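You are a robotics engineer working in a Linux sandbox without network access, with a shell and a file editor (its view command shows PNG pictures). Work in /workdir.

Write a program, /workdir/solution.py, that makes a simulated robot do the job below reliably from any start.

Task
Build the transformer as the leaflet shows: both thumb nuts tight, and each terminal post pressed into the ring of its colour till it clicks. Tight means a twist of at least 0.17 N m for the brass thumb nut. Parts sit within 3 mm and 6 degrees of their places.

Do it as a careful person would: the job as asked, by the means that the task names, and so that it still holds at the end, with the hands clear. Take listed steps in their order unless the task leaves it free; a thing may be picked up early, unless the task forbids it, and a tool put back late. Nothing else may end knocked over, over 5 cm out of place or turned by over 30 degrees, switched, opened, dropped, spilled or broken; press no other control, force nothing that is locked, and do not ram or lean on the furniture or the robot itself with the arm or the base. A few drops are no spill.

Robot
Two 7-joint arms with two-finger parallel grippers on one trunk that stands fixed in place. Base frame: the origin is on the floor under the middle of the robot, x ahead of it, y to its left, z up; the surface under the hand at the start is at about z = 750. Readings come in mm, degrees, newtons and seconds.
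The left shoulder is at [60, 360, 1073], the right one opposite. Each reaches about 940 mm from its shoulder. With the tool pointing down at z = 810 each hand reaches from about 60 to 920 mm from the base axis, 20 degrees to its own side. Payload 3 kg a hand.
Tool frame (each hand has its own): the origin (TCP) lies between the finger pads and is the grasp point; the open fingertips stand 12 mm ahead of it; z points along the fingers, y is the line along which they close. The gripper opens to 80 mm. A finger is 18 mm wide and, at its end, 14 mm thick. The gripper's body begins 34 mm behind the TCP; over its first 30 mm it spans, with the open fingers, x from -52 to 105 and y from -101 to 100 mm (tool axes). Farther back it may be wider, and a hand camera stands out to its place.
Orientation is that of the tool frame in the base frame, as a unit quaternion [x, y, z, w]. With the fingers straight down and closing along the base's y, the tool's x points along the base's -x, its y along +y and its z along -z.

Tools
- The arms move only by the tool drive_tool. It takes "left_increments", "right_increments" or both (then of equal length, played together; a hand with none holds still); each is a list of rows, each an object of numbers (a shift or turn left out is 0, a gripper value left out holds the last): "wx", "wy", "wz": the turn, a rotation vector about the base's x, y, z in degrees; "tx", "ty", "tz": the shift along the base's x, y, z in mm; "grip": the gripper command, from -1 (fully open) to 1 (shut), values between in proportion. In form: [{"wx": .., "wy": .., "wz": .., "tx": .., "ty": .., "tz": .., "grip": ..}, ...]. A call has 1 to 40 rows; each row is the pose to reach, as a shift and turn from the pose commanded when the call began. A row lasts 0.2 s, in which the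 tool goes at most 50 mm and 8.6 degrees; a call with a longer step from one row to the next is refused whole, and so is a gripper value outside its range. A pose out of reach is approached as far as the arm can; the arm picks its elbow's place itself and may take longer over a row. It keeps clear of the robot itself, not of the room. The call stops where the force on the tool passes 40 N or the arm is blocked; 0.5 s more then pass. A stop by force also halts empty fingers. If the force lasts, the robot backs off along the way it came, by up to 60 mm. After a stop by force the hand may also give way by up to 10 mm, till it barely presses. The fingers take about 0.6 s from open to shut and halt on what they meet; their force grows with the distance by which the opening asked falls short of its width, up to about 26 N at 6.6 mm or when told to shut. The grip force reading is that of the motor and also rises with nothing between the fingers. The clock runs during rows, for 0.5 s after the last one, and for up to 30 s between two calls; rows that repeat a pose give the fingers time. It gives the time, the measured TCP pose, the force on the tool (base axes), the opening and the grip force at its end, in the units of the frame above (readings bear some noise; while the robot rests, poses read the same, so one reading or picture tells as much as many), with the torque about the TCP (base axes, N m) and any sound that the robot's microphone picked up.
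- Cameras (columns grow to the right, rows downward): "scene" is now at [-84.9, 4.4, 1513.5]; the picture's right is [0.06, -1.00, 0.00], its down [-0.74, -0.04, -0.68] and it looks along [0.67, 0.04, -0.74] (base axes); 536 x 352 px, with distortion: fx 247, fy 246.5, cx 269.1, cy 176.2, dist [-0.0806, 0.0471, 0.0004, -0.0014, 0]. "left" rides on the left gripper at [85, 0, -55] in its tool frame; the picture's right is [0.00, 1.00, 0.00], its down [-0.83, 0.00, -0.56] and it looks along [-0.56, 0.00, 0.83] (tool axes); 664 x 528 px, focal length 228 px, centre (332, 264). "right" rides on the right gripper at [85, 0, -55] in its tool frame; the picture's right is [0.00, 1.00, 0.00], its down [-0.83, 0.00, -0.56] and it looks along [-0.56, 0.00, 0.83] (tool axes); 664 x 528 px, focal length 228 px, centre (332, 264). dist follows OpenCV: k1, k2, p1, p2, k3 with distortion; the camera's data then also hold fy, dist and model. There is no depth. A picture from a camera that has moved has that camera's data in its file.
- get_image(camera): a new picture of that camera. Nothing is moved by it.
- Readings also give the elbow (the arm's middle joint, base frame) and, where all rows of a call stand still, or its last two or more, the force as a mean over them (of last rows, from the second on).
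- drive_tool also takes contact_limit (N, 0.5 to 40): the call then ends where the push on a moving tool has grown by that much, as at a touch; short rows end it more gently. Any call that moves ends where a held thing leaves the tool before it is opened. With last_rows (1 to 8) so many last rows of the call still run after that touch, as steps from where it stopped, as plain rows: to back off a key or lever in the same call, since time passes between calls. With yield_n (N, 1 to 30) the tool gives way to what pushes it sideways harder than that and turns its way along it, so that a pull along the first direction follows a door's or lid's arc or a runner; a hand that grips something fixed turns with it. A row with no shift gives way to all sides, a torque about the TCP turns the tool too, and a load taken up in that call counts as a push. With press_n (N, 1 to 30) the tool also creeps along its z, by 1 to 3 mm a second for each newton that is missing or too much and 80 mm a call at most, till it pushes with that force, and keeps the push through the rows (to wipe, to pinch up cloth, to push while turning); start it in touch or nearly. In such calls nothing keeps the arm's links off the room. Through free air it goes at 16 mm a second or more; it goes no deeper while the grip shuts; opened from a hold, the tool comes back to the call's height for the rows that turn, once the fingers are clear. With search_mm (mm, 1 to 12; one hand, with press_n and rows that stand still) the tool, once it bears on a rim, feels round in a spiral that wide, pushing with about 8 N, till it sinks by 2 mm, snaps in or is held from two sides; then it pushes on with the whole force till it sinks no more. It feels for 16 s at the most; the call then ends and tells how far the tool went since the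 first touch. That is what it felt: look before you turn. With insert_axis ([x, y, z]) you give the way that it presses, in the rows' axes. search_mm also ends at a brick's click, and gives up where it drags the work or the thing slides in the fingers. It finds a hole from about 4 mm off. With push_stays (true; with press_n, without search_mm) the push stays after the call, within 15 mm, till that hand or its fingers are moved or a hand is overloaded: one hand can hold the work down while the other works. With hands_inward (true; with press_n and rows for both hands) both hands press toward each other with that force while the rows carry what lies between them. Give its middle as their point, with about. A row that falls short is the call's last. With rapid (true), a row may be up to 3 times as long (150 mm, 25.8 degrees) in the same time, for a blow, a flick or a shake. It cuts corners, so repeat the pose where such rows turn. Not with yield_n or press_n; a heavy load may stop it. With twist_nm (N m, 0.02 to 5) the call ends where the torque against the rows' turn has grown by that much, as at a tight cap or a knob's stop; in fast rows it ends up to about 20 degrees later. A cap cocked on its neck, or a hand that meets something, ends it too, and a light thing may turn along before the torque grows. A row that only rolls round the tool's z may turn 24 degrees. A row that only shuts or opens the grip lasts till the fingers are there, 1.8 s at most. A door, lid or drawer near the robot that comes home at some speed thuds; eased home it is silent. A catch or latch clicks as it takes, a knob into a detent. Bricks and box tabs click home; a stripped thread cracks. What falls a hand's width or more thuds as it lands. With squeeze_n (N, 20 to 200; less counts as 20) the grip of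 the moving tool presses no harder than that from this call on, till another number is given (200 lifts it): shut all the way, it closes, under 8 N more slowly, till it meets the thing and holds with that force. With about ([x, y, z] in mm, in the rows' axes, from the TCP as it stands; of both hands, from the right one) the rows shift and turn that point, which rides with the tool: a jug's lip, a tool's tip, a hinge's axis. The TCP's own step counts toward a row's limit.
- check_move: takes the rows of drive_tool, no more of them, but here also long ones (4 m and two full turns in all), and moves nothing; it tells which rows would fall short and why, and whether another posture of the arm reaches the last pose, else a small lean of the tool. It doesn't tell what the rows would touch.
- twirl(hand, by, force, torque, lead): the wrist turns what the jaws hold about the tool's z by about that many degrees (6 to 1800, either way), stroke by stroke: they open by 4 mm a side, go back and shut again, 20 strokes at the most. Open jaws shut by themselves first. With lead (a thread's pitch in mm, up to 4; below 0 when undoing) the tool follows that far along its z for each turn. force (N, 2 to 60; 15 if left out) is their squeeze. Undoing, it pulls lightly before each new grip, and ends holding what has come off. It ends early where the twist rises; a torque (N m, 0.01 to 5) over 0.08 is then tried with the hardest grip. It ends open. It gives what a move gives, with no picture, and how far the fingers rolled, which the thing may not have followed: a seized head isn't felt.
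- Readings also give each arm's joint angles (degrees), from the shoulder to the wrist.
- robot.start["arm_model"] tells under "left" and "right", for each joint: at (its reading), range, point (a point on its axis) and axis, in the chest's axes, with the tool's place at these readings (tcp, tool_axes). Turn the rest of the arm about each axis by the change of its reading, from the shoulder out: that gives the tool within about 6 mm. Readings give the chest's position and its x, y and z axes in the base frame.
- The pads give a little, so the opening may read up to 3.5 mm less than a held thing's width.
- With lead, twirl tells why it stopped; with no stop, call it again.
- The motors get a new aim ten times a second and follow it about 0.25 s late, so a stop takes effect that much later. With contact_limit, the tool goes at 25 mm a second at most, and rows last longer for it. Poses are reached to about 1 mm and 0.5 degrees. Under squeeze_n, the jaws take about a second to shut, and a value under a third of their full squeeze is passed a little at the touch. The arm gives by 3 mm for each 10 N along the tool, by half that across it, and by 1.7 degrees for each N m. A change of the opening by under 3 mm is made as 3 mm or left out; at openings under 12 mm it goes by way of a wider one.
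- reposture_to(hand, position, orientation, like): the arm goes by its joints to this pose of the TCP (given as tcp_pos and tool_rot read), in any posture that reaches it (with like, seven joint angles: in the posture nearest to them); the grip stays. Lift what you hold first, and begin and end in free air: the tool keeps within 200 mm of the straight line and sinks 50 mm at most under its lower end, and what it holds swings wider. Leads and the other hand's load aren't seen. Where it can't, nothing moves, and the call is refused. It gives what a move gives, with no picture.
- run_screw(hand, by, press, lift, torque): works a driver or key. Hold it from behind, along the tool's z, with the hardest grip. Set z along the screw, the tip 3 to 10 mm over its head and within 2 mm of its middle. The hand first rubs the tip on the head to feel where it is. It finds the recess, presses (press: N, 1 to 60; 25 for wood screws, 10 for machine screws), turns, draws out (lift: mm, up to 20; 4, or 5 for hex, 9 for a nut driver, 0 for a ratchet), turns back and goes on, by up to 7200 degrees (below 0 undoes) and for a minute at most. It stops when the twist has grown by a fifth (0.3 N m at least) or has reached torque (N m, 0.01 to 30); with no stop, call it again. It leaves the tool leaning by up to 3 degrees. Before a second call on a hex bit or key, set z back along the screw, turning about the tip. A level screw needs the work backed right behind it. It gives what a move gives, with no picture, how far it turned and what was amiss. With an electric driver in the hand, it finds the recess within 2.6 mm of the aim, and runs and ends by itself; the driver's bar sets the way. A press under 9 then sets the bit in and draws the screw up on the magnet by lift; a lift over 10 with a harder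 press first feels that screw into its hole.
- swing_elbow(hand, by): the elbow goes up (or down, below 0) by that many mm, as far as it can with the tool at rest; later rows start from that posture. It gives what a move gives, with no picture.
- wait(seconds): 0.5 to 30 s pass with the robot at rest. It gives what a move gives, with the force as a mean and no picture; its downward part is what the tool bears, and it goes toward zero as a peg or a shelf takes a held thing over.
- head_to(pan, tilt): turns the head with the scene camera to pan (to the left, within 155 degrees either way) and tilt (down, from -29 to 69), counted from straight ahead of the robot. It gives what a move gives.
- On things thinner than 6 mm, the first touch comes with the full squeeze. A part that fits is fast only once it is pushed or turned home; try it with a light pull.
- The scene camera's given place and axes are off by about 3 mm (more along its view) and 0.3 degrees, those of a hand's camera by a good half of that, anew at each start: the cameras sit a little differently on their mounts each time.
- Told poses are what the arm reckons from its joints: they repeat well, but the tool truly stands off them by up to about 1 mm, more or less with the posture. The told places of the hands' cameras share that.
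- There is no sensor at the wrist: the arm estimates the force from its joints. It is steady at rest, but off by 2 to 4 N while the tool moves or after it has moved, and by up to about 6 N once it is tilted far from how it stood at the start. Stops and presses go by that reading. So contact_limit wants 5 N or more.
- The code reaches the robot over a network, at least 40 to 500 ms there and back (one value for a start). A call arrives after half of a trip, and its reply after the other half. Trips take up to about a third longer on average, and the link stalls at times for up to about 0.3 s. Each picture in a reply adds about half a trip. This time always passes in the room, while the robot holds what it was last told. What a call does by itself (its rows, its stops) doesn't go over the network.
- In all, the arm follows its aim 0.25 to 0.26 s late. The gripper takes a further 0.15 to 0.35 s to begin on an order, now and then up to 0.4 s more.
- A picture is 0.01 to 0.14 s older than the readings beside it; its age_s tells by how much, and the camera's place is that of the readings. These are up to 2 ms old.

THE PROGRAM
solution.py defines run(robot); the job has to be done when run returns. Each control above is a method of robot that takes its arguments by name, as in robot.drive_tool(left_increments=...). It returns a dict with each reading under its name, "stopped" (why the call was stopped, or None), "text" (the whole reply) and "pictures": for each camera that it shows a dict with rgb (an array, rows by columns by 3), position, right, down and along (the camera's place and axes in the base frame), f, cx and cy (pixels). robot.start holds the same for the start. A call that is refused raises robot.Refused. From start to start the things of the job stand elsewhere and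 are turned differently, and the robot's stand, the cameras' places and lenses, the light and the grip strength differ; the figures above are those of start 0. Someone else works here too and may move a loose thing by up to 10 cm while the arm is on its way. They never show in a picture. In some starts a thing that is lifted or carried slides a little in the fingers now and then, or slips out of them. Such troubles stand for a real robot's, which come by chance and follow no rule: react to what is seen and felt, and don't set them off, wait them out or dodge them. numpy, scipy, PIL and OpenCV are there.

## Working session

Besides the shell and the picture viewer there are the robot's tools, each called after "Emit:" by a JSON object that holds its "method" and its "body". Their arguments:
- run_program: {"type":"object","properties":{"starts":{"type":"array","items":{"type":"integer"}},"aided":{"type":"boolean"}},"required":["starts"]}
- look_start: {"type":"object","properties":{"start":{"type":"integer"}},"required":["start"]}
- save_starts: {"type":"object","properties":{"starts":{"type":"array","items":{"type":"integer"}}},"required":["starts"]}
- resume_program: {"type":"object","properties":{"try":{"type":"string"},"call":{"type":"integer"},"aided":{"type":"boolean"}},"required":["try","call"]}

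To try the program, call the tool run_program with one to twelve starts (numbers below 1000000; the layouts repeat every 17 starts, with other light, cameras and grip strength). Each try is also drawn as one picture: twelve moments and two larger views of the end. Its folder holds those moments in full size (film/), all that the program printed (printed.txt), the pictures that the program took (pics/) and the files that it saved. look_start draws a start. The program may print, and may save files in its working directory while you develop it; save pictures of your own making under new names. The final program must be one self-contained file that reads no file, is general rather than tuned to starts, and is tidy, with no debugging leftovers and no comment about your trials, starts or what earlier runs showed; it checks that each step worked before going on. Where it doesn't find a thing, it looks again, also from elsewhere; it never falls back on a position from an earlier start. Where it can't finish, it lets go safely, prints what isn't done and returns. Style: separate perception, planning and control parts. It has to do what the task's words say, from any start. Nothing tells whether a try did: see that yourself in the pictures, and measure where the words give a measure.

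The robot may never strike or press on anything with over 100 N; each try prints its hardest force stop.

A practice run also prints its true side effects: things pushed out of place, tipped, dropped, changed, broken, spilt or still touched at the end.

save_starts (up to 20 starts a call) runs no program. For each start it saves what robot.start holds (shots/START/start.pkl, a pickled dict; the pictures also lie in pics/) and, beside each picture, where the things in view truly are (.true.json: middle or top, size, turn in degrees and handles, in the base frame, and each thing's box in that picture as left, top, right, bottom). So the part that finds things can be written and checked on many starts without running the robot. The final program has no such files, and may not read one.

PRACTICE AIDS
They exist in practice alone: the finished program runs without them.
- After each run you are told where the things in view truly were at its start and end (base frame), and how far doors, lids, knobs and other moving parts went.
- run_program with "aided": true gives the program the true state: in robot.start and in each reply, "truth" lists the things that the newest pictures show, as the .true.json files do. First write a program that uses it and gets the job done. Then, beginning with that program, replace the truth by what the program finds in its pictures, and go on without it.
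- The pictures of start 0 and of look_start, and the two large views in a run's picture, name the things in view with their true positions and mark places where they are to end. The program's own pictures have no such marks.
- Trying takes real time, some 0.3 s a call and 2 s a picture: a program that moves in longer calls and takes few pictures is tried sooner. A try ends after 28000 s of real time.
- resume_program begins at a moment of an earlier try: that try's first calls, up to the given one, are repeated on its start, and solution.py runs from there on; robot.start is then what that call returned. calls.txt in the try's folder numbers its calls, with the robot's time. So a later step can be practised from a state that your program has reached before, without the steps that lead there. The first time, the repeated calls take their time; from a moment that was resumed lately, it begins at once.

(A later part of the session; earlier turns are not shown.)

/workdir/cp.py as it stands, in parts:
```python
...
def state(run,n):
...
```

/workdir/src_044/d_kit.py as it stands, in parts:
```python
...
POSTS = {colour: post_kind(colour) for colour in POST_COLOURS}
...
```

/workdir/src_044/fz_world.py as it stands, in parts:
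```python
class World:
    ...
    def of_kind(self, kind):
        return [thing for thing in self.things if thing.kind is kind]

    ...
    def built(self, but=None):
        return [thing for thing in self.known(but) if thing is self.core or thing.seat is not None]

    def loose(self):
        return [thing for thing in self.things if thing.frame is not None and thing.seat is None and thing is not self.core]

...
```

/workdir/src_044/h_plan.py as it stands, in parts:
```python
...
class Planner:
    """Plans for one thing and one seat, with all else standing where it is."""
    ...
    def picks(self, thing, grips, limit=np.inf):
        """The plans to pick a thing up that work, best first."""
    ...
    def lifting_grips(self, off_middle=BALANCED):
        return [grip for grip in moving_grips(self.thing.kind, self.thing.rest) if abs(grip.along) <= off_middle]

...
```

```bash
cd /workdir && sed -n 2186,2420p solution.py
```

```text
# ----------------------------------------------------------------------------
# The job
# ----------------------------------------------------------------------------

SURVEY_SPOTS = {1: ((500, 380), (760, 380), (740, 110), (500, 110)), -1: ((500, -440), (760, -440), (740, -160), (500, -160))}
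SURVEY_SHIFTS, SURVEY_HEIGHT = ((0, 0), (-70, 90), (-40, -70)), 980.0
TRIES_A_STEP = 30


class Builder:
    """Works through the leaflet with one hand at a time."""

    def __init__(self, robot):
        self.world = World()
        self.hands = {1: Hand(robot, "left", self.world), -1: Hand(robot, "right", self.world)}
        self.working = self.hands[1]
        self.seats, self.post_seats = leaflet_seats(), []
        self.shifts = itertools.cycle(SURVEY_SHIFTS)
        self.core_seen, self.doubt = False, None

    def hand(self, side):
        """The hand of one side, once the other is out of its way."""
        self.working = self.hands[-side]
        self.working.park()
        self.working = self.hands[side]
        return self.working

    def look_over(self, point):
        return self.hand(1 if point[1] > -30 else -1).look_over(point)

    def get_ready(self):
        for hand in self.hands.values():
            self.working = hand
            hand.go_through(pose((450, hand.side * 400, 1050), hand_down(180)), opening=FULL_OPENING)
            hand.calibrate()
            hand.go_through(hand.home)
        for _ in SURVEY_SHIFTS:
            self.world.take_stock(self.look_over_bench())
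            if not self.world.missing():
                break

    def look_over_bench(self):
        """Views of the whole bench, each time from other spots."""
        views, shift = [], next(self.shifts)
        self.working.park()
        for side, spots in SURVEY_SPOTS.items():
            hand = self.hand(side)
            for spot in spots:
                hand.go_through(pose((*np.add(spot, shift), SURVEY_HEIGHT), hand_down(180)), opening=FULL_OPENING)
                views.append(hand.look())
            hand.go_through(hand.home)
        return views

    def look_round(self, point):
        """Look at a point from up to three sides, till all things are accounted for. Returns the views."""
        views, aside = [], np.r_[next(self.shifts), 0] / 2
        for shift in ((0, 0, 0), (70, 110, 0), (70, -110, 0)):
            views.append(self.look_over(point + aside + shift))
            self.world.review(views, point)
            if not self.world.missing():
                break
        return views

    def find_again(self, thing):
        """Look for a missing thing: all over the bench, where it was lost, and on other things there."""
        self.world.survey(self.look_over_bench())
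        if thing.frame is None and thing.lost_at is not None:
            views = self.look_round(thing.lost_at)
            if thing.frame is None:
                self.world.find_perched(thing, views)

    def locate_core(self):
        core = self.world.core
        if core.frame is None:
            self.world.survey(self.look_over_bench())
        self.core_seen = core.frame is not None and self.world.find_core(self.look_over(core.middle + (0, next(self.shifts)[1], 0)))
        if not self.core_seen:
            raise Trouble("the core is not to be seen")

    def advance(self, seat):
        """Make one move toward filling a seat."""
        for thing in self.world.of_kind(seat.kind):
            if thing.frame is None:
                self.find_again(thing)
        parts = [thing for thing in self.world.loose() if thing.kind is seat.kind]
        plan = next_move(self.world, parts, seat)
        if not plan:
            for part in parts:
                part.lose(part.middle)
            raise Trouble(f"there is no way to get at a {seat.kind.name}")
        self.carry_out(plan, seat)

    def carry_out(self, plan, seat):
        hand, thing = self.hand(plan.side), plan.thing
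        if not hand.reach_for(thing, plan.grip):
            return
        if plan.trail:
            hand.drag(thing, plan.trail)
            return
        hand.take(thing)
        if plan.spot is not None:
            hand.set_down(plan.spot)
        elif thing.face_down:
            self.turn_over(hand, thing)
        else:
            cost, yaw = Planner(self.world, thing, seat).seating(hand.side, hand.hold, plan.grip.width)
            if cost == np.inf:
                raise Trouble(f"the {seat.kind.name} cannot be put on as it is held")
            (hand.plug_in if seat.on_board else hand.screw_on if seat.kind is NUT else hand.slip_on)(seat, yaw)

    def turn_over(self, giver, board):
        """Pass the board from hand to hand, lay it down, and see anew which way round it lies."""
        giver.offer()
        taker = self.working = self.hands[-giver.side]
        taker.take_over(giver)
        self.hand(taker.side).set_down(Planner(self.world, board, None).free_spot(taker.side, taker.grip))
        board.lose(board.middle)
        self.look_round(board.lost_at)

    def secure(self, seat):
        side, yaw = Planner(self.world, seat.part, seat).pressing()
        self.hand(side).press_home(seat, yaw)

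    def tighten(self, seat, fully):
        grip = fitting_grips(NUT, NUT.rests[0])[0]
        planner = Planner(self.world, seat.part, seat)
        ways = {side: planner.seating(side, grip.hold, NUT_OPENING) for side in self.hands}
        side = min(ways, key=lambda side: ways[side][0] + 15 * (side != self.working.side))
        if ways[side][0] == np.inf:
            raise Trouble(f"neither hand can get at {seat}")
        self.hand(side).tighten(seat, grip.hold, ways[side][1], fully)

    def read_rings(self):
        view = self.look_over(self.world.board.middle + (0, next(self.shifts)[1] / 2, 0))
        if not self.world.follow_core(view):
            raise Lost(self.world.core)
        colours = self.world.ring_colours(view)
        if not colours:
            raise Trouble("the colours of the board's rings are not to be made out")
        self.post_seats = [Seat(POSTS[colour], x, BOARD_THICKNESS, BOARD_THICKNESS + PIN_LENGTH) for colour, x in zip(colours, SOCKET_X)]

    def steps_left(self):
        """What is still to do, in its order, as (words, action, arguments)."""
        def filling(seats):
            for seat in seats:
                if not seat.filled:
                    yield f"put on {seat}", self.advance, (seat,)
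                elif not seat.firm:
                    yield f"press home {seat}", self.secure, (seat,)

        if self.world.bench is None:
            yield "look over the bench", self.get_ready, ()
        if not self.core_seen:
            yield "find the core", self.locate_core, ()
        yield from filling(self.seats)
        first, second = self.seats[-2:]
        if not second.snug:
            yield f"turn down {second}", self.tighten, (second, False)
        for seat in (first, second):
            if not seat.tight:
                yield f"tighten {seat}", self.tighten, (seat, True)
        if not self.post_seats:
            yield "put the posts into their rings", self.read_rings, ()
        yield from filling(self.post_seats)

    def note(self, trouble):
        """Take in what a trouble means; the clearing up comes before the next step."""
        hand, lost = self.working, getattr(trouble, "thing", None)
        self.doubt = hand.tool[:3, 3] if lost is None else lost.middle
        if lost is self.world.core:
            self.core_seen = False
        elif lost:
            lost.lose(self.doubt)
        if not hand.dropped:
            self.world.mishaps.append((hand.side, getattr(trouble, "target", hand.aim)))

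    def empty_hands(self):
        for hand in (self.working, self.hands[-self.working.side]):
            if hand is self.working or hand.held:
                hand.back_out()
            if hand.held:
                self.hand(hand.side).set_down(Planner(self.world, hand.held, None).free_spot(hand.side, hand.grip))

    def clear_up(self):
        self.empty_hands()
        if self.world.bench is not None:
            self.look_round(self.doubt)
        self.doubt = None

    def build(self):
        """Do step after step, and clear up after each trouble. Returns the last trouble if it has to give up."""
        tries, trouble = collections.Counter(), None
        while step := next(self.steps_left(), None):
            words, action, arguments = step
            if tries[words] >= TRIES_A_STEP:
                return trouble or f"no progress in trying to {words}"
            tries[words] += 1
            try:
                if self.doubt is None:
                    action(*arguments)
                else:
                    self.clear_up()
            except Exception as caught:
                trouble = caught
                self.note(trouble)
        return None

    def stand_down(self):
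        """Put down what is held, and take both hands clear of the work."""
        for _ in range(3):
            try:
                if self.doubt is not None:
                    self.empty_hands()
                return self.working.park()
            except Exception as trouble:
                self.note(trouble)
        return None


def run(robot):
    builder = Builder(robot)
    trouble = builder.build()
    builder.stand_down()
    if trouble:
        print(f"Stopped: {trouble}. Not done:", "; ".join(words for words, *_ in builder.steps_left()))
    else:
        print("The transformer is built: both nuts are tight and all five posts have clicked home.")
```

View /workdir/runs/045_start1767/film.png

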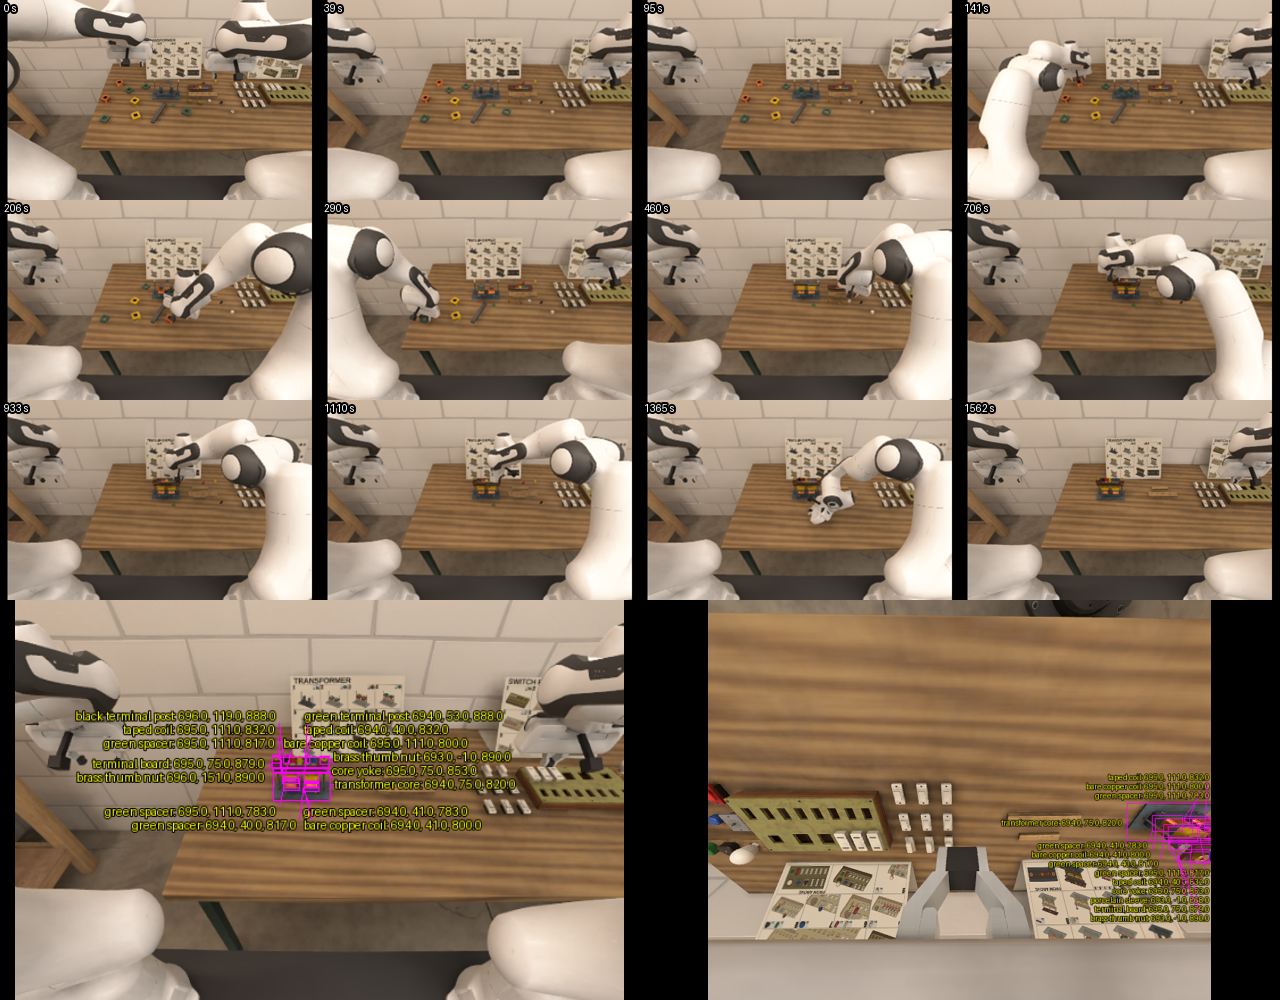

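```bash
cd /workdir && ls runs/045_start1767 runs/045_start1767/film | head -40; cat lg; cut -c1-170 runs/045_start1767/log.txt | tail -60
```

```text
runs/045_start1767:
calls.txt
film
film.png
log.txt
pics
printed.txt
solution.py
states.pkl

runs/045_start1767/film:
00_0s.png
01_39s.png
02_95s.png
03_141s.png
04_206s.png
05_290s.png
06_460s.png
07_706s.png
08_933s.png
09_1110s.png
10_1365s.png
11_1562s.png
#!/bin/bash
# lg run : the log less plain moves
grep -v -E "^  #[0-9]+ (image|t[0-9]+ [lr] [0-9]+r +(\{'contact_limit': 14.0\} )?\[[^]]*\] F \[[^]]*\] op [0-9.]+ $)" runs/$1/log.txt | cut -c1-${2:-230}
  #542 t1457 l 4r  [696.   74.3 980. ] F [ 1.5  0.4 -1. ] op 61.9 J -1 35 31 88 -19 62 -56 
  #544 t1462 l 14r  [655.4  73.7 960.2] F [ 1.6 -0.9 -0.2] op 80.2 J 12 26 16 100 -8 54 30 
  #545 image left
 block
 follow rack 120 True q0.75 [ 698.  -285.8  750. ] 89.9 rest0
 review missing [] 
ADVANCE after #545 the blue post
  #547 t1473 l 26r  [ 470.   518.6 1070.3] F [ 0.6 -1.6 -0.2] op 80.2 J -19 -19 -2 139 0 60 -21 
TAKE right blue post [842.9 -44.4 750. ] -87.1 yaw90 l-42 s15 r0 a4 g7 
  #549 t1479 r 22r  [ 778.3 -123.9  825.1] F [-2.9 -1.8  0.5] op 45.6 J 19 48 -1 91 -57 23 -95 
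  #550 t1482 r 7r  [844.7 -39.5 821.7] F [-2.3 -2.7 -0.2] op 45.6 J 10 66 13 67 -57 10 -133 
  #551 image right
 follow blue post 50 True q0.84 [841.9 -44.6 750. ] -89.2 rest0
  #552 t1484 r 2r  [844.1 -40.9 798.2] F [ 4.6 -4.5  2.9] op 45.6 J 11 69 13 65 -56 10 -132 
  #553 t1486 r 6r {'contact_limit': 14.0} [843.3 -39.7 766.4] F [-3.7 -1.8  0.1] op 45.6 J 13 73 9 60 -58 8 -128 
 settled err [-0.2  0.5 -0. ] off [0. 0. 0.]
  #554 t1488 r 1r  [843.3 -39.7 766.6] F [-3.7 -1.9  0.1] op 29.6 J 13 73 9 60 -58 8 -128 
DOWN [540.  50. 750.] -105.0
  #556 t1493 r 19r  [543.   55.6 797.1] F [-4.  -2.5  1.7] op 29.6 J 49 38 -4 111 -77 34 -51 
  #557 t1495 r 6r {'contact_limit': 14.0} [543.1  54.6 767.6] F [-3.6 -2.6 -0.5] op 29.6 J 49 42 -5 109 -79 33 -48 
  #558 t1497 r 1r  [543.   54.5 767.6] F [-3.6 -2.6 -0.6] op 45.6 J 49 42 -5 109 -79 33 -48 
  #559 t1498 r 4r  [543.   54.4 821.9] F [-3.8 -2.3 -0.1] op 45.6 J 48 34 -3 113 -75 35 -54 
  #560 image right
 follow blue post 50 True q0.80 [541.8  49.7 750. ] -118.9 rest0
ADVANCE after #560 the blue post
TAKE right blue post [541.8  49.7 750. ] -118.9 yaw180 l-50.0 s0.0 r0.0 a0.0 g7.0 
  #562 t1506 r 23r  [ 482.1 -192.   795.2] F [ 0.4 -0.4 -0.9] op 28.5 J 27 18 -4 144 8 18 19 
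  #563 t1511 r 17r  [540.4  47.7 822. ] F [-2.  -0.3 -0.8] op 28.5 J 25 34 16 114 138 17 19 
  #564 image right
 follow blue post 50 True q0.83 [541.   49.1 750. ] -119.8 rest0
  #565 t1513 r 2r  [539.4  47.  796.1] F [-3.3 -0.4 -0.4] op 28.5 J 27 37 13 112 143 19 15 
  #566 t1515 r 6r {'contact_limit': 14.0} [539.8  47.5 766.9] F [-1.3 -1.7 -1.6] op 28.5 J 28 41 11 111 144 21 13 
 settled err [0.1 0.7 0.8] off [0. 0. 0.]
  #567 t1516 r 1r  [539.8  47.5 766.8] F [-1.3 -1.5 -1.6] op 13.3 J 28 41 12 111 144 21 13 
OVER x44.0 yaw180
  #569 t1524 r 26r  [646.8  27.3 915.8] F [-1.7 -0.7 -0.6] op 13.3 J 19 31 15 107 -9 24 -4 
  #570 t1526 r 8r  [695.2  23.3 970.6] F [-1.1 -0.3 -2.6] op 13.3 J -17 48 54 94 1 36 -71 
  #571 t1528 r swing_elbow {'by': 200} [695.1  23.6 970.7] F [-0.4 -0.5 -2.8] op 13.3 J 4 36 27 93 33 41 -89 
  #572 image right
 hold q0.79 [ 0.6  0.  15.7] d[0.3 0.  0.2] [-0.  0.  0.]
 core True q0.90 [695.2  73.9 750. ] -91.2
  #573 t1531 r 4r  [693.9  20.2 920.8] F [-0.8 -1.  -2. ] op 13.3 J 4 41 27 94 34 36 -92 
  #574 t1532 r 3r {'contact_limit': 14.0} [695.   20.1 909.6] F [-1.3 -0.7 -1.6] op 13.3 J 4 42 27 94 34 36 -92 
  #575 t1533 r 1r  [694.2  20.3 915.1] F [-1.1 -1.8 -3.4] op 13.3 J 4 41 27 94 33 36 -92 
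  #576 t1535 r 2r {'contact_limit': 14.0} [694.3  20.2 908.8] F [-0.7 -1.6 -1.7] op 13.3 J 4 42 27 94 34 35 -92 
 settled err [ 0.2 -0.1 -0.6] off [-0.7  0.2 -0.2]
  #577 t1537 r 6r {'contact_limit': 14.0} [694.1  20.  899.6] F [-1.1 -0.4 -2.2] op 13.3 J 4 43 27 94 34 35 -93 
 height 12.2 (seat 8.0 entry 18.0)
  #578 t1538 r 1r  [694.1  20.  900. ] F [-1.  -0.3 -2. ] op 21.3 J 4 43 27 94 34 34 -93 
  #579 t1540 r 4r  [694.   19.6 954.9] F [-1.2 -0.8 -2.5] op 21.3 J 3 37 28 94 33 38 -89 
PRESS
  #581 t1544 r 8r  [694.3  30.2 959.4] F [-2.   0.8 -1.5] op 0.0 J 29 42 4 72 -3 65 -56 
  #582 image right
 core True q0.76 [695.3  74.4 750. ] -91.0
  #583 t1547 r 7r {'contact_limit': 14.0} [695.   29.8 930.2] F [-3.3 -0.3 -0.5] op 0.0 J 29 44 4 74 -3 62 -56 
 settled err [ 0.5 -0.6  0.2] off [0. 0. 0.]
  #584 t1550 r 10r {'contact_limit': 14.0} [695.6  29.9 915.5] F [-3.8 -1.2  9. ] op 0.0 J 28 45 4 74 -4 60 -55 
  #585 t1553 r 10r {'press_n': 26} [695.1  29.9 914.6] F [-12.4  -6.4  25.5] op 0.0 J 28 45 4 74 -4 60 -55  heard: snap
  #586 t1554 r 4r  [694.6  30.2 953.3] F [-0.5 -0.7 -1.3] op 0.0 J 28 43 5 73 -4 65 -55 
  #588 t1562 r 30r  [ 470.2 -520.2 1070.2] F [-1.7 -0.5 -2. ] op 0.0 J 2 -20 -22 138 -8 60 -16 
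```

```bash
cd /workdir && cat dev.py | head -120; cat cp.py; cat load.py; grep -n -i -B12 -A14 "force" runs/045_start1767/log.txt | cut -c1-200 | head -70
```

```text
# ---- development logging (not part of the final program)
import pickle, time, traceback
np.set_printoptions(precision=1, suppress=True, linewidth=200)
_LOG = open('log.txt', 'w', buffering=1)
_N = [0]; _TR = []
def _log(*a): print(*a, file=_LOG)
class _Robot:
    def __init__(s, r): s.r, s.start, s.Refused = r, r.start, r.Refused
    def __getattr__(s, k):
        def call(**kw):
            rep = getattr(s.r, k)(**kw); _N[0] += 1
            if k == 'check_move':
                if 'short' in rep['text']: _log(f'  #{_N[0]} check', rep['text'][:200])
                return rep
            if k == 'get_image':
                _log(f'  #{_N[0]} image', kw['camera'])
                _TR[:] = rep.get('truth', [])
                return rep
            h = kw.get('hand') or ('left' if 'left_increments' in kw else 'right')
            rows = kw.get(h + '_increments', [])
            o = {a: b for a, b in kw.items() if a not in ('hand', h + '_increments', 'insert_axis')}
            extra = [l[:150] for l in rep['text'].split('\n') if l and not re.match(r'(left|right|chest|head|time|stopped|stops so)', l)]
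            if 'time' in rep:
                _log(f'  #{_N[0]} t{rep["time"]:.0f} {h[0]}', k if k != 'drive_tool' else f'{len(rows)}r', o or '', np.array(rep[h + '_tcp_pos']), 'F', np.array(rep[h + '_contact_force']), 'op', rep[h + '_opening'], 'J', *np.round(rep[h + '_joint angles']).astype(int),
                     ('STOP ' + rep['stopped'].split('; the comm')[0][:130]) if rep['stopped'] else '', *extra)
            return rep
        return call
def _wrap(cls, name, before=None, after=None):
    f = getattr(cls, name)
    def g(*a, **k):
        if before: _log(before(*a, **k))
        r = f(*a, **k)
        if after: _log(after(r, *a, **k))
        return r
    setattr(cls, name, g)
def _true(kind, middle):
    ts = [t for t in _TR if kind.name.split()[-1] in t['name'] and kind.name.split()[0] in t['name']]
    if not ts: return ''
    t = min(ts, key=lambda t: norm(t['centre'] - middle))
    return f" TRUE{np.array(t['centre']) - middle} tilt{t.get('tilt')}"
def _mid(kind, frame): return apply(frame, (kind.shape.corners.min(0) + kind.shape.corners.max(0)) / 2)
def _vs(w):
    off = []
    for t in _TR:
        ds = [norm(_mid(k.kind, k.frame) - t['centre']) for k in w.known() if k.kind.name.split()[-1] in t['name']]
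        if re.search('spacer|coil|yoke|sleeve|board|nut|post', t['name']) and min(ds, default=99) > 5: off.append((t['name'], t['centre'], t.get('tilt')))
    return f'OFF{off}' if off else ''
def _tilt(t): return angle_between(t.frame[:3, :3] @ t.rest.pose[2, :3], UP)
def _fr(f): return f'{f[:3,3]} {heading(f[:,0]):.1f}' if f is not None else 'None'
_wrap(World, 'follow', after=lambda r, w, t, v, reach, *a: ' block' if t.kind is BLOCK else f' follow {t.kind.name} {reach:.0f} {r} q{t.quality:.2f} {_fr(t.base)} rest{t.kind.rests.index(t.rest)}' + f' TILTED{_tilt(t):.0f}' * t.tilted + _true(t.kind, _mid(t.kind, t.frame)))
_wrap(World, 'follow_core', after=lambda r, w, *a: f' core {r} q{w.core.quality:.2f} {_fr(w.core.frame)}')
_wrap(World, 'height_seen', after=lambda r, w, seat, *a: f' seen_on q{seat.part.quality:.2f} {r if r is None else round(r,1)}')
_wrap(Hand, 'tighten', before=lambda h, s, *a: f'TIGHTEN {h.name} {s.x} {a[1]} fully={int(a[2])}')
_wrap(Hand, 'press_home', before=lambda h, s, *a: f'PRESS')
_wrap(Hand, 'resists', after=lambda r, *a: f' resists {r}')
_wrap(World, 'review', after=lambda r, w, *a: f' review missing {[t.kind.name for t in w.missing()]} ' + _vs(w))
_wrap(World, 'find_perched', after=lambda r, w, t, *a: f' perched {t.kind.name} q{t.quality:.2f} {_fr(t.frame)}')
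_wrap(Builder, 'clear_up', before=lambda b: f'CLEAR {b.doubt}')
_wrap(World, 'survey', after=lambda r, w, *a: 'SURVEY ' + '; '.join(f'{t.kind.name} q{t.quality:.2f}' for t in w.things if t.frame is None or t.quality < 0.6) + f' missing {[t.kind.name for t in w.missing()]}')
_wrap(World, 'ring_colours', after=lambda r, *a: f' rings {r}')
_wrap(Arm, 'settle', after=lambda r, a, t, *x: f' settled err {a.tool[:3,3]-t[:3,3]} off {r}')
_wrap(Hand, 'height_over', after=lambda r, h, s: f' height {r:.1f} (seat {s.height} entry {s.entry})')
_wrap(Hand, 'reach_for', before=lambda h, t, g: f'TAKE {h.name} {t.kind.name} {_fr(t.base)} ' + (f'TOUCH {g.along}' if isinstance(g, Touch) else f'yaw{g.yaw} l{g.lean} s{g.skew} r{g.roll} a{g.along} g{g.gap} '))
_wrap(Hand, 'drag', before=lambda h, t, tr: f'DRAG to {_fr(tr[-1][1])}')
_wrap(Hand, 'set_down', before=lambda h, b, *a: f'DOWN {_fr(b)}')
_wrap(Hand, 'bring_over', before=lambda h, s, y: f'OVER x{s.x} yaw{y}')
_hs = hold_seen
def hold_seen(kind, hold, view):
    r = _hs(kind, hold, view)
    _log(f' hold q{r[1]:.2f} {r[0][:3,3]} d{r[0][:3,3]-hold[:3,3]} {to_rotvec(r[0][:3,:3]@hold[:3,:3].T)}' + _true(kind, _mid(kind, view.tool @ r[0]))); return r
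_sh = swung_hold
def swung_hold(kind, hold, view, sink, swings):
    r = _sh(kind, hold, view, sink, swings)
    if sink < 1: _log(f' swing {distance(r[0], hold)[1]:.1f} q{r[1]:.2f}')
    return r
_T = Trouble.__init__
def _ti(s, m): _log('TROUBLE', m); Exception.__init__(s, m)
Trouble.__init__ = _ti
_B = []
def _dump(b):
    w = b.world; ix = lambda t: None if t is None else w.things.index(t)
    return dict(things=[(t.frame, t.rest and t.kind.rests.index(t.rest), t.seat, t.quality) for t in w.things], fixtures=[t.frame for t in w.fixtures],
                bench=None, parts=[(ix(s.part), s.side, s.firm, s.snug, s.tight) for s in b.seats + b.post_seats],
                hands={k: (h.mount, h.wood, h.aim, h.opening, ix(h.held), h.hold) for k, h in b.hands.items()})
_STATES = {}
_look = Arm.look
def _lk(a):
    v = _look(a); _STATES[_N[0]] = dict(_dump(_B[0]), hand=a.side); return v
Arm.look = _lk
_adv = Builder.advance
def _advance(b, seat):
    _log(f'ADVANCE after #{_N[0]} {seat}'); _STATES[-_N[0]] = _dump(b); _adv(b, seat)
Builder.advance = _advance
_init = Builder.__init__
RESUME = None
def _bi(b, robot):
    _init(b, robot); _B.append(b)
    if RESUME:
        import base64, zlib
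        n, st, bare = pickle.loads(zlib.decompress(base64.b64decode(RESUME))); w = b.world; _N[0] = n
        for t, (f, r, s, q) in zip(w.things, st['things']): t.frame, t.rest, t.seat, t.quality = f, None if r is None else t.kind.rests[r], s, q
        w.fixtures = [Thing(BLOCK, f, BLOCK.rests[0]) for f in st['fixtures']]
        m = w.bench = BenchMap.__new__(BenchMap); m.grid = area_grid(BENCH_AREA, MAP_STEP, TABLE); m.bare, m.points = bare
        m.room = ndimage.distance_transform_edt(m.bare) * MAP_STEP; w.first_map = m
        if len(st['parts']) > len(b.seats): b.post_seats = [Seat(POSTS[c], x, 8, 18) for c, x in zip(POST_COLOURS, SOCKET_X)]
        b.core_seen = True
        for s, p in zip(b.seats + b.post_seats, st['parts']): s.part = None if p[0] is None else w.things[p[0]]; s.side, s.firm, s.snug, s.tight = p[1:]
        for k, h in b.hands.items(): h.mount, h.wood, h.aim = st['hands'][k][:3]
Builder.__init__ = _bi
_note = Builder.note
def _nt(b, t):
    if not isinstance(t, Trouble): _log('TROUBLE EXC', ''.join(traceback.format_exception(type(t), t, t.__traceback__))[-900:])
    _note(b, t)
Builder.note = _nt
_run = run
def run(robot):
    try: _run(_Robot(robot))
    except Exception: _log(traceback.format_exc()); print(traceback.format_exc()[-300:])
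from load import *
import os
def pic(run,n):
    "n: number of the call in log.txt"
    imgs=[(int(m.group(1)),m.group(2)) for m in re.finditer(r'#(\d+) image (\w+)',open(f'/workdir/runs/{run}/log.txt').read())]
    fs=[f for f in sorted(glob.glob(f'/workdir/runs/{run}/pics/*.png'),key=lambda f:int(os.path.basename(f).split('_')[0])) if not os.path.basename(f).startswith('000')]
    if len(fs)!=len(imgs): fs=fs[len(fs)-len(imgs):]
    f=fs[[i for i,_ in imgs].index(n)]
    p=json.load(open(f[:-4]+'.json')); p['rgb']=cv2.imread(f)[:,:,::-1]
    return p
def state(run,n):
    S,bare=pickle.load(open(f'/workdir/runs/{run}/states.pkl','rb')); st=S[n]; w=World()
    for t,(f,r,s,q) in zip(w.things,st['things']): t.frame,t.rest,t.seat,t.quality=f,None if r is None else t.kind.rests[r],s,q
    w.fixtures=[Thing(BLOCK,f,BLOCK.rests[0]) for f in st['fixtures']]
    if bare is not None:
        m=w.bench=BenchMap.__new__(BenchMap); m.grid=area_grid(BENCH_AREA,MAP_STEP,TABLE); m.bare=bare[0] if isinstance(bare,tuple) else bare
        m.room=ndimage.distance_transform_edt(m.bare)*MAP_STEP; w.first_map=m; L=m._leaflets(m.bare)
        m.points=bare[1] if isinstance(bare,tuple) else m._points(np.where(L>0,L,CLUTTER_HEIGHT*(np.maximum.accumulate(m.bare,axis=1)&~m.bare)))
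    return w,st
def view(run,n):
    w,st=state(run,n); mount,wood,aim,op,held,hold=st['hands'][st['hand']]
    return View(pic(run,n),op,mount,wood),w,(None if held is None else w.things[held]),hold
def crop(p,box=(150,60,514,400),z=1.5):
    return cv2.resize(gam(p['rgb'][box[1]:box[3],box[0]:box[2],::-1]),None,fx=z,fy=z,interpolation=cv2.INTER_CUBIC)[::-1,::-1]
if __name__=='__main__':
    ns=sys.argv[2:]; tile([crop(pic(sys.argv[1],int(n)),z=1.2 if len(ns)>4 else 1.7) for n in ns],3 if len(ns)>4 else 2)
import glob,pickle,json,sys
for _f in sorted(glob.glob('/workdir/src/*.py')): exec(compile(open(_f).read(),_f,'exec'))
np.set_printoptions(precision=2,suppress=True,linewidth=160)
def gam(im,g=0.7): return (255*(np.clip(im,0,255)/255.)**g).astype('u1')
def draw(view,edges_list,z=4,pad=15,size=None):
    P=[view.project(e.points) for e in edges_list]; A=np.vstack(P)
    lo=np.maximum(np.floor(A.min(0)-pad),0).astype(int); hi=np.minimum(np.ceil(A.max(0)+pad),[664,528]).astype(int)
    if (hi-lo).min()<5: lo=np.array([0,0]);hi=np.array([664,528])
    if size: z=size/max(hi-lo)
    im=gam(cv2.resize(view.rgb[lo[1]:hi[1],lo[0]:hi[0],::-1],None,fx=z,fy=z,interpolation=cv2.INTER_CUBIC))
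    for p,c in zip(P,[(255,0,255),(255,255,0),(0,255,0),(0,0,255)]*9):
        for q in p: cv2.circle(im,tuple(np.clip(np.round(((q-lo+.5)*z-.5)*16),-1e6,1e6).astype(int)),18,c,-1,shift=4)
    return im[::-1,::-1]
def tile(ims,n,name='v.png'):
    h=max(i.shape[0] for i in ims); w=max(i.shape[1] for i in ims)
    out=np.zeros((h*((len(ims)+n-1)//n),w*n,3),'u1')
    for k,i in enumerate(ims): out[k//n*h:k//n*h+i.shape[0],k%n*w:k%n*w+i.shape[1]]=i
    cv2.imwrite(name,out)
def shots(run):
    return [(c,o['tag'],o['pictures'][c],o['read'][c+'_opening'],o) for c,o in pickle.load(open(f'runs/{run}/shots.pkl','rb'))]
441- hold q0.90 [-0.5  0.  15.2] d[-0.4  0.   0.4] [ 0.  -1.5  0. ]
442- core True q0.83 [699.  -30.1 750. ] -90.3
443-  #290 t565 r 1r  [699.   45.4 922.6] F [ 0.3 -1.   0.3] op 23.6 J 30 48 4 67 -4 65 -25 
444-  #291 t567 r 3r {'contact_limit': 14.0} [698.7  45.8 910.3] F [ 0.8 -2.   0.3] op 23.6 J 30 49 4 68 -4 64 -25 
445-  #292 t568 r 1r  [699.8  45.6 916.4] F [ 0.5 -1.6 -1.2] op 23.6 J 30 49 4 67 -4 65 -25 
446-  #293 t569 r 2r {'contact_limit': 14.0} [700.   45.5 910.5] F [ 1.1 -0.6 -0.8] op 23.6 J 30 49 4 68 -4 64 -25 
447-  #294 t570 r 1r  [699.1  45.3 915.4] F [ 1.3 -0.8 -1.8] op 23.6 J 30 49 4 68 -4 65 -25 
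448-  #295 t572 r 2r {'contact_limit': 14.0} [699.5  45.5 910.3] F [ 1.9 -0.7 -0.9] op 23.6 J 30 49 4 68 -4 64 -25 
449- settled err [ 0.2 -0.3  0.1] off [-0.1  0.3 -0.3]
450-  #296 t574 r 6r {'contact_limit': 14.0} [698.6  45.7 903.6] F [-0.4 -1.   2. ] op 23.6 J 30 49 4 68 -4 64 -25 
451-  #297 t577 r 2r {'press_n': 8, 'search_mm': 2} [698.6  45.7 903.6] F [ 2.2  0.8 -1. ] op 23.6 J 30 49 4 69 -4 63 -25 STOP stopped in row 2 (right hand): it sank and bears again, or is held from t
452- height 138.4 (seat 133.0 entry 141.0)
453:  #298 t642 r twirl {'by': 1800.0, 'force': 15, 'torque': 0.15, 'lead': 1.0} [698.6  46.1 900.9] F [-1.1  0.5 -2.2] op 38.0 J 40 50 -12 69 10 62 109  fingers rolled: 1040.0 strokes: 7
454:  #299 t706 r twirl {'by': 832.0, 'force': 15, 'torque': 0.15, 'lead': 1.0} [698.5  46.  898.7] F [-0.7 -1.6  0.5] op 38.0 J 32 49 0 70 0 61 46  fingers rolled: 832.0 strokes: 6
455-  #300 t707 r 1r  [698.5  46.  898.7] F [-0.7 -1.6  0.5] op 38.0 J 32 49 0 70 0 61 46 
456-  #301 t708 r 4r  [698.7  46.2 953.5] F [-0.5 -0.4  0.7] op 38.0 J 32 45 0 68 0 66 46 
457-ADVANCE after #301 the right nut at 133 mm
458-TAKE right nut [ 622.5 -254.5  750. ] -1.0 yaw105 l0.0 s0.0 r0.0 a0 g7 
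459-  #303 t713 r 14r  [ 622.6 -254.3  820.1] F [-1.5 -1.2  0.2] op 38.0 J 24 28 -12 122 12 31 78 
460-  #304 image right
461- follow nut 43 True q0.77 [ 621.1 -253.6  750. ] -0.6 rest0
462-  #305 t715 r 2r  [ 621.4 -253.3  795.4] F [ 0.6 -0.9  0.6] op 38.0 J 23 31 -11 121 13 29 77 
463-  #306 t718 r 6r {'contact_limit': 14.0} [ 621.4 -253.2  764.8] F [-0.4 -1.5 -0.9] op 38.0 J 22 35 -10 120 14 26 76 
464- settled err [ 0.3  0.4 -0.2] off [0. 0. 0.]
465-  #307 t719 r 1r  [ 621.4 -253.2  764.8] F [-0.3 -1.4 -0.9] op 23.9 J 22 35 -10 120 14 26 76 
466-OVER x76.0 yaw210
467-  #309 t725 r 20r  [ 698.4 -106.4  930.9] F [-0.6 -0.6 -0.1] op 23.9 J 13 33 10 93 -7 55 -19 
468-  #310 image right
--
471-  #311 t727 r 1r  [ 697.9 -107.4  923.6] F [-0.9  0.5  0.7] op 23.9 J 14 34 9 91 -8 57 -18 
472-  #312 t729 r 3r {'contact_limit': 14.0} [ 697.9 -106.9  911.4] F [-0.7  0.3  0.5] op 23.9 J 14 35 9 92 -8 56 -18 
473-  #313 t730 r 1r  [ 698.6 -106.7  916.1] F [-0.1 -0.5 -0.4] op 23.9 J 14 35 9 91 -8 56 -18 
474-  #314 t731 r 2r {'contact_limit': 14.0} [ 698.8 -106.8  910.3] F [-0.4 -0.1  0. ] op 23.9 J 14 36 9 91 -8 56 -18 
475-  #315 t732 r 1r  [ 698.2 -107.5  916.5] F [ 0.2 -0.9 -0.2] op 23.9 J 14 35 9 91 -7 57 -19 
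476-  #316 t734 r 2r {'contact_limit': 14.0} [ 697.8 -107.3  910.6] F [-0.5 -0.7  0.1] op 23.9 J 14 36 9 91 -8 56 -18 
477-  #317 t735 r 1r  [ 699.  -107.4  917.3] F [-0.4 -0.8 -0.5] op 23.9 J 14 35 9 91 -7 57 -19 
478-  #318 t736 r 2r {'contact_limit': 14.0} [ 698.7 -107.5  909.9] F [ 0.2 -0.7  0.1] op 23.9 J 14 36 9 91 -8 56 -18 
479- settled err [ 0.4 -0.4 -0.8] off [ 0.2 -0.3 -0.2]
480-  #319 t738 r 6r {'contact_limit': 14.0} [ 698.  -107.   903.6] F [-5.3 -2.4  4.2] op 23.9 J 14 36 9 91 -8 56 -18 
481-  #320 t755 r 2r {'press_n': 8, 'search_mm': 2} [ 697.7 -107.1  903.2] F [ 3.  -0.2  8. ] op 23.9 J 14 36 9 92 -7 54 -16  the right tool went since the first touch: [-0.3, -0.2, -0.4]
482- height 137.5 (seat 133.0 entry 141.0)
483:  #321 t820 r twirl {'by': 1800.0, 'force': 15, 'torque': 0.15, 'lead': 1.0} [ 698.5 -106.1  900.8] F [-1.1  0.8 -0.1] op 38.0 J 33 37 -14 92 10 54 115  fingers rolled: 1040.0 strokes: 7
484:  #322 t883 r twirl {'by': 832.0, 'force': 15, 'torque': 0.15, 'lead': 1.0} [ 698.3 -106.1  898. ] F [-0.6 -0.9 -0.4] op 38.0 J 23 36 -2 92 1 54 52  fingers rolled: 832.0 strokes: 6
485-  #323 t884 r 1r  [ 698.3 -106.1  898. ] F [-0.6 -0.9 -0.4] op 38.0 J 23 36 -2 92 1 54 52 
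486-  #324 t886 r 4r  [ 698.1 -106.1  952.7] F [-1.  -0.6  0. ] op 38.0 J 24 32 -2 91 1 59 52 
487-TIGHTEN right 76.0 315 fully=0
488-  #326 t890 r 12r  [ 697.9 -107.   953.4] F [-0.7  0.2 -1. ] op 38.0 J 13 31 11 93 -7 56 -19 
489-  #327 image right
490- core True q0.82 [698.5 -31.3 750. ] -90.2
491-  #328 t893 r 3r  [ 698.1 -106.6  920. ] F [-0.9  0.4 -0.8] op 38.0 J 13 34 10 94 -8 53 -19 
492-  #329 t894 r 5r {'contact_limit': 14.0} [ 697.8 -107.   898. ] F [ 0.   0.5 -0.6] op 38.0 J 13 35 10 94 -8 51 -18 
493- settled err [-0.4  0.3 -0.5] off [0. 0. 0.]
494:  #330 t933 r twirl {'by': 900.0, 'force': 15, 'torque': 0.07, 'lead': 1.0} [ 698.7 -106.4  897.1] F [-0.1  0.2  0.2] op 38.4 J 21 35 1 94 -1 51 32 STOP the twist at the wrist rose to the torque a
495-  #331 t934 r 1r  [ 698.7 -106.4  897.1] F [-0.2  0.2  0.3] op 38.4 J 21 35 1 94 -1 51 32 
496-  #332 t936 r 4r  [ 698.4 -106.3  951.6] F [-1.  -0.2 -1.7] op 38.4 J 21 31 1 92 -1 57 32 
497-TIGHTEN right -76.0 330 fully=1
498-  #334 t940 r 11r  [698.6  44.6 953.6] F [-0.4 -0.1 -0.8] op 38.4 J 23 46 14 68 -11 67 -22 
499-  #335 image right
500- core True q0.88 [698.6 -30.5 750. ] -89.9
501-  #336 t942 r 3r  [698.4  46.  920.2] F [-1.3  0.4  0.4] op 38.4 J 23 48 14 69 -12 64 -22 
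502-  #337 t944 r 5r {'contact_limit': 14.0} [697.9  46.  898.3] F [-1.8  0.6 -0.9] op 38.4 J 23 50 14 70 -12 62 -22 
503-  #338 t946 r 1r  [699.   45.7 905. ] F [-1.5  0.  -1.8] op 38.4 J 23 50 14 69 -12 62 -22 
504-  #339 t947 r 2r {'contact_limit': 14.0} [698.8  45.5 898.2] F [-1.2  0.1 -0.8] op 38.4 J 23 50 14 70 -12 62 -22 
505- settled err [ 0.3 -0.  -0.3] off [ 0.4 -0.3  0.1]
506:  #340 t966 r twirl {'by': 180.0, 'force': 60, 'torque': 0.6} [698.1  45.5 898.1] F [-0.5  1.4 -1.9] op 38.0 J 24 50 13 70 -12 62 -22  fingers rolled: 180.0 strokes: 3
507-  #341 t967 r 2r  [698.1  45.5 898.1] F [ 0.  -1.1 -0.6] op 38.0 J 22 50 16 70 -14 62 -36 
508-  #342 t969 r 1r  [698.1  45.4 898.2] F [-0.8 -1.4 -0.3] op 23.6 J 22 50 16 70 -14 62 -36 
509-  #343 t971 r 8r {'twist_nm': 0.17} [698.1  45.4 898.1] F [-2.3 -0.9 -0.6] op 23.6 J 23 50 15 70 -13 62 -29 
510-  #344 t973 r 1r  [698.1  45.4 898.2] F [-1.9 -1.2 -0.6] op 38.4 J 23 50 15 70 -13 62 -29 
511- resists False
```

```bash
cd /workdir && grep -n -B14 -A12 "would not slide" runs/045_start1767/log.txt | cut -c1-230; cat > t90.py <<'E'
from cp import *
run='045_start1767'
S,bare=pickle.load(open(f'/workdir/runs/{run}/states.pkl','rb'))
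keys=sorted([k for k in S if k<0],reverse=True)
import time
for k in [keys[0],keys[len(keys)//3],keys[2*len(keys)//3]]:
    w,st=state(run,k)
    post=w.of_kind(POSTS['blue'])[0]
    print(k,post.middle,len(w.built()))
    for ign in ([],[t for t in w.loose() if t is not post]):
        p=Planner(w,post,None,ign)
        t=time.time(); picks=p.picks(post,p.lifting_grips(),3)
        print('  ',len(ign),[(round(q.cost),q.side,q.grip.yaw,q.grip.lean,q.grip.skew) for q in picks[:3]],round(time.time()-t,1))
E
OMP_NUM_THREADS=1 python t90.py
```

```text
751-  #530 image left
752- core True q0.95 [698.6 -29.6 750. ] -89.8
753-  #531 t1438 l 2r  [698.1 -30.2 918.4] F [ 0.9  0.2 -0.5] op 61.6 J 12 49 29 72 -24 64 -47 
754-  #532 t1440 l 6r {'contact_limit': 14.0} [697.6 -30.2 888.3] F [ 0.9 -1.4 -0.5] op 61.6 J 12 51 28 73 -25 61 -46 
755-  #533 t1441 l 1r  [698.4 -30.1 894.8] F [ 1.1 -0.8 -0.6] op 61.6 J 12 51 28 73 -25 62 -47 
756-  #534 t1442 l 2r {'contact_limit': 14.0} [698.7 -29.6 888.7] F [ 0.2 -0.1  0.5] op 61.6 J 12 52 28 73 -25 61 -47 
757- settled err [0.1 0.  0.2] off [0.7 0.4 0.1]
758-DRAG to [699.  134.2 875. ] -89.9
759-  #535 t1444 l 1r  [698.6 -29.6 888.8] F [-0.9  0.6  0.2] op 47.1 J 12 52 28 73 -25 62 -47 
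760-  #536 t1449 l 23r  [695.8  77.1 889.3] F [0.  1.6 0.8] op 47.1 J 0 41 29 91 -23 53 -54 STOP stopped in row 18 (left hand): the force on the tool passed its limit at 40 N (the readings are from after the stop)
761-  #537 t1450 l 1r  [696.   75.8 889.2] F [ 0.5 -1.  -0.2] op 61.9 J 0 42 29 91 -23 53 -54 
762-  #538 t1452 l 4r  [696.1  75.7 944.3] F [ 0.7 -0.3 -1.8] op 61.9 J -1 37 31 90 -20 59 -55 
763-  #539 image left
764- core True q0.96 [695.8  76.3 750. ] -90.4
765:TROUBLE the board would not slide: stopped in row 18 (left hand): the force on the tool passed its limit at 40 N (the readings are from after the stop); the commanded pose is now the measured one
766-CLEAR [696.1  75.7 944.3]
767-  #540 t1454 l 1r  [696.1  74.6 944.1] F [ 1.1  0.  -1.2] op 61.9 J 0 37 31 90 -20 59 -55 
768-  #541 t1455 l 1r  [696.1  74.6 944.1] F [ 1.1  0.  -1.2] op 61.9 J 0 37 31 90 -20 59 -55 
769-  #542 t1457 l 4r  [696.   74.3 980. ] F [ 1.5  0.4 -1. ] op 61.9 J -1 35 31 88 -19 62 -56 
770-  #544 t1462 l 14r  [655.4  73.7 960.2] F [ 1.6 -0.9 -0.2] op 80.2 J 12 26 16 100 -8 54 30 
771-  #545 image left
772- block
773- follow rack 120 True q0.75 [ 698.  -285.8  750. ] 89.9 rest0
774- review missing [] 
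775-ADVANCE after #545 the blue post
776-  #547 t1473 l 26r  [ 470.   518.6 1070.3] F [ 0.6 -1.6 -0.2] op 80.2 J -19 -19 -2 139 0 60 -21 
777-TAKE right blue post [842.9 -44.4 750. ] -87.1 yaw90 l-42 s15 r0 a4 g7 
-27 [842.94 -44.38 757.24] 1
   0 [] 3.0
   19 [] 1.7
-171 [842.94 -44.38 757.24] 7
   0 [] 2.8
   13 [] 2.2
-405 [842.94 -44.38 757.24] 16
   0 [] 4.4
   4 [] 3.3
```

```bash
cd /workdir && for f in src/*.py; do echo "== $f: first: $(head -3 $f | tr '\n' '|' | cut -c1-120) ... last: $(tail -2 $f | tr '\n' '|' | cut -c1-80)"; done
```

```text
== src/0_head.py: first: """Builds the transformer kit as its leaflet shows."""|import collections|import copy| ... last: ||
== src/a_geom.py: first: # ----------------------------------------------------------------------------|# Geometry helpers. A pose is a 4 x 4 mat ... last: ||
== src/b_view.py: first: # ----------------------------------------------------------------------------|# Perception: pictures, and the fitting o ... last: ||
== src/c_shape.py: first: class Prism:|    """A convex polygon (anticlockwise) drawn out along z; its rims may be bevelled."""|| ... last: ||
== src/d_kit.py: first: # ----------------------------------------------------------------------------|# The kit. A part's origin lies in the mi ... last: ||
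== src/e_fit.py: first: def pad_edges(opening):|    """The outline of both dark finger pads, in tool axes."""|    edges = NO_EDGES| ... last: ||
== src/f_find.py: first: def area_grid(area, step, height):|    """An area is (x from, x to, y from, y to)."""|    return level_grid(np.arange(*a ... last: ||
== src/fz_world.py: first: class World:|    """What is known of the bench and of the things on it."""|| ... last:     swung = swung_hold(kind, best[0], view, 2, (0, -6, 6, -12, 12))|    return s
== src/g_body.py: first: # ----------------------------------------------------------------------------|# Planning: what the arm reaches and what ... last:             way = [at(*stop) for stop in zip(tools, heights)]|            yield 
== src/h_plan.py: first: # ----------------------------------------------------------------------------|# Planning: the leaflet's steps, and how  ... last:         plan = plan or make_room(world, thing, seat, [other for other in world.l
== src/m_arm.py: first: # ----------------------------------------------------------------------------|# Control: one arm|# -------------------- ... last:         view = self.look()|        self.mount, self.wood = calibrate_camera(view
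== src/n_hand.py: first: ||# ----------------------------------------------------------------------------| ... last:         seat.snug, seat.tight = True, fully|        self.let_go(NUT_OPENING)|
== src/o_build.py: first: ||# ----------------------------------------------------------------------------| ... last:     else:|        print("The transformer is built: both nuts are tight and all f
```

```bash
cd /workdir && python3 - <<'E'
import glob
bar = '# ' + '-' * 76 + '\n'
heads = {'src/e_fit.py': 'Perception: the camera\'s mount, and the pose of a thing that is roughly known',
         'src/f_find.py': 'Perception: finding things, and mapping the bench',
         'src/fz_world.py': 'Perception: what is known of the things, kept up to date from views'}
for f in sorted(glob.glob('src/*.py')):
    s = open(f).read().strip('\n') + '\n\n\n'
    if f in heads: s = bar + '# ' + heads[f] + '\n' + bar + '\n' + s
    open(f, 'w').write(s)
E
./build.sh && python lint.py | tail -2 && grep -n -A1 "^# ---" solution.py | grep -v -e '---' | grep '#' ; python3 -c "
import re
s=open('/workdir/solution.py').read(); print('triple blanks',len(re.findall(r'\n\n\n\n',s)))"; sed -n 1376,1428p solution.py; ./build.sh dev.py
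```

```text
foreign attrs ['Refused', 'T', 'accumulate', 'all', 'any', 'append', 'argmax', 'as_euler', 'as_matrix', 'as_quat', 'as_rotvec', 'astype', 'check_move', 'drive_tool', 'fromkeys', 'get', 'get_image', 'group', 'insert', 'inv', 'items', 'join', 'max', 'mean', 'min', 'query', 'ravel', 'reposture_to', 'reshape', 'solve', 'start', 'sum', 'swing_elbow', 'tolist', 'values']
long lines 0 lines 2434
19-# Geometry helpers. A pose is a 4 x 4 matrix; lengths are mm, angles degrees.
109-# Perception: pictures, and the fitting of outlines to them
426-# The kit. A part's origin lies in the middle of the face that it sits on, its
548-# Perception: the camera's mount, and the pose of a thing that is roughly known
640-# Perception: finding things, and mapping the bench
876-# Perception: what is known of the things, kept up to date from views
1099-# Planning: what the arm reaches and what the hand clears
1279-# Planning: the leaflet's steps, and how to get each part to its seat
1707-# Control: one arm
1882-# Control: what a hand does with the parts
2207-# The job
triple blanks 0

@functools.lru_cache(None)
def touches(rest):
    return [Touch(rest, *way) for way in itertools.product(range(0, 360, 20), (0, -10, -20, 15, -32, -45), (-79, 79, -60, 60, -35, 35))]


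def misturned(kind, frame):
    """By how many degrees a thing would have to be tipped before a fitting grip can take it."""
    tilt = angle_between(frame[:3, 2], UP)
    return abs(tilt - 90) if kind in POSTS.values() else tilt if kind is NUT else min(tilt, 180 - tilt)


@functools.lru_cache(None)
def tipping_grips(kind, rest):
    """The grips that take a thing with the hand leant one way, to set it down with the hand
    leant the other way, so that it comes to lie on its next side."""
    grips = []
    for yaw, leans in itertools.product(range(0, 360, 15 if rest.period == 1 else 90), ((-50, 28), (28, -50))):
        grip = Grip(kind, rest, yaw, leans[0])
        tool = pose(rotation=hand_down(yaw, leans[1]))
        corners = apply(tool @ grip.hold, kind.shape.corners)
        if grip.bite > 4 and misturned(kind, tool @ grip.hold) < misturned(kind, rest.pose) - 60:
            lowest = min(corners[:, 2].min(), apply(tool, hand_solids(round(grip.opening))[3])[..., 2].min() - 2.5)
            grip.laying = shifted(tool, -np.r_[corners.mean(axis=0)[:2], lowest])
            grips.append(grip)
    return grips


class Seat:
    """Where a part belongs, in the axes of the core (for a post: of the board), and the
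    height at which it meets the limb, rod or hole that guides it there."""

    def __init__(self, kind, x, height, entry):
        self.kind, self.x, self.height, self.entry = kind, x, height, entry
        self.on_limb, self.on_board = entry == LIMB_TOP, kind in POSTS.values()
        self.part = self.side = None
        self.firm = self.snug = self.tight = False

    def __str__(self):
        if self.on_board or not self.x:
            return f"the {self.kind.name}"
        return f"the {'left' if self.x < 0 else 'right'} {self.kind.name} at {self.height:.0f} mm"

    @property
    def filled(self):
        return self.part is not None and self.part.seat is not None

    @property
    def lookout(self):
        """How far above its entry and aside the part is held, so that the camera sees past it."""
        return (65, 0) if self.on_board else (35, 55) if self.on_limb else (40, 105) if self.kind.large else (25, 0)

    def lowest(self, hold):
```

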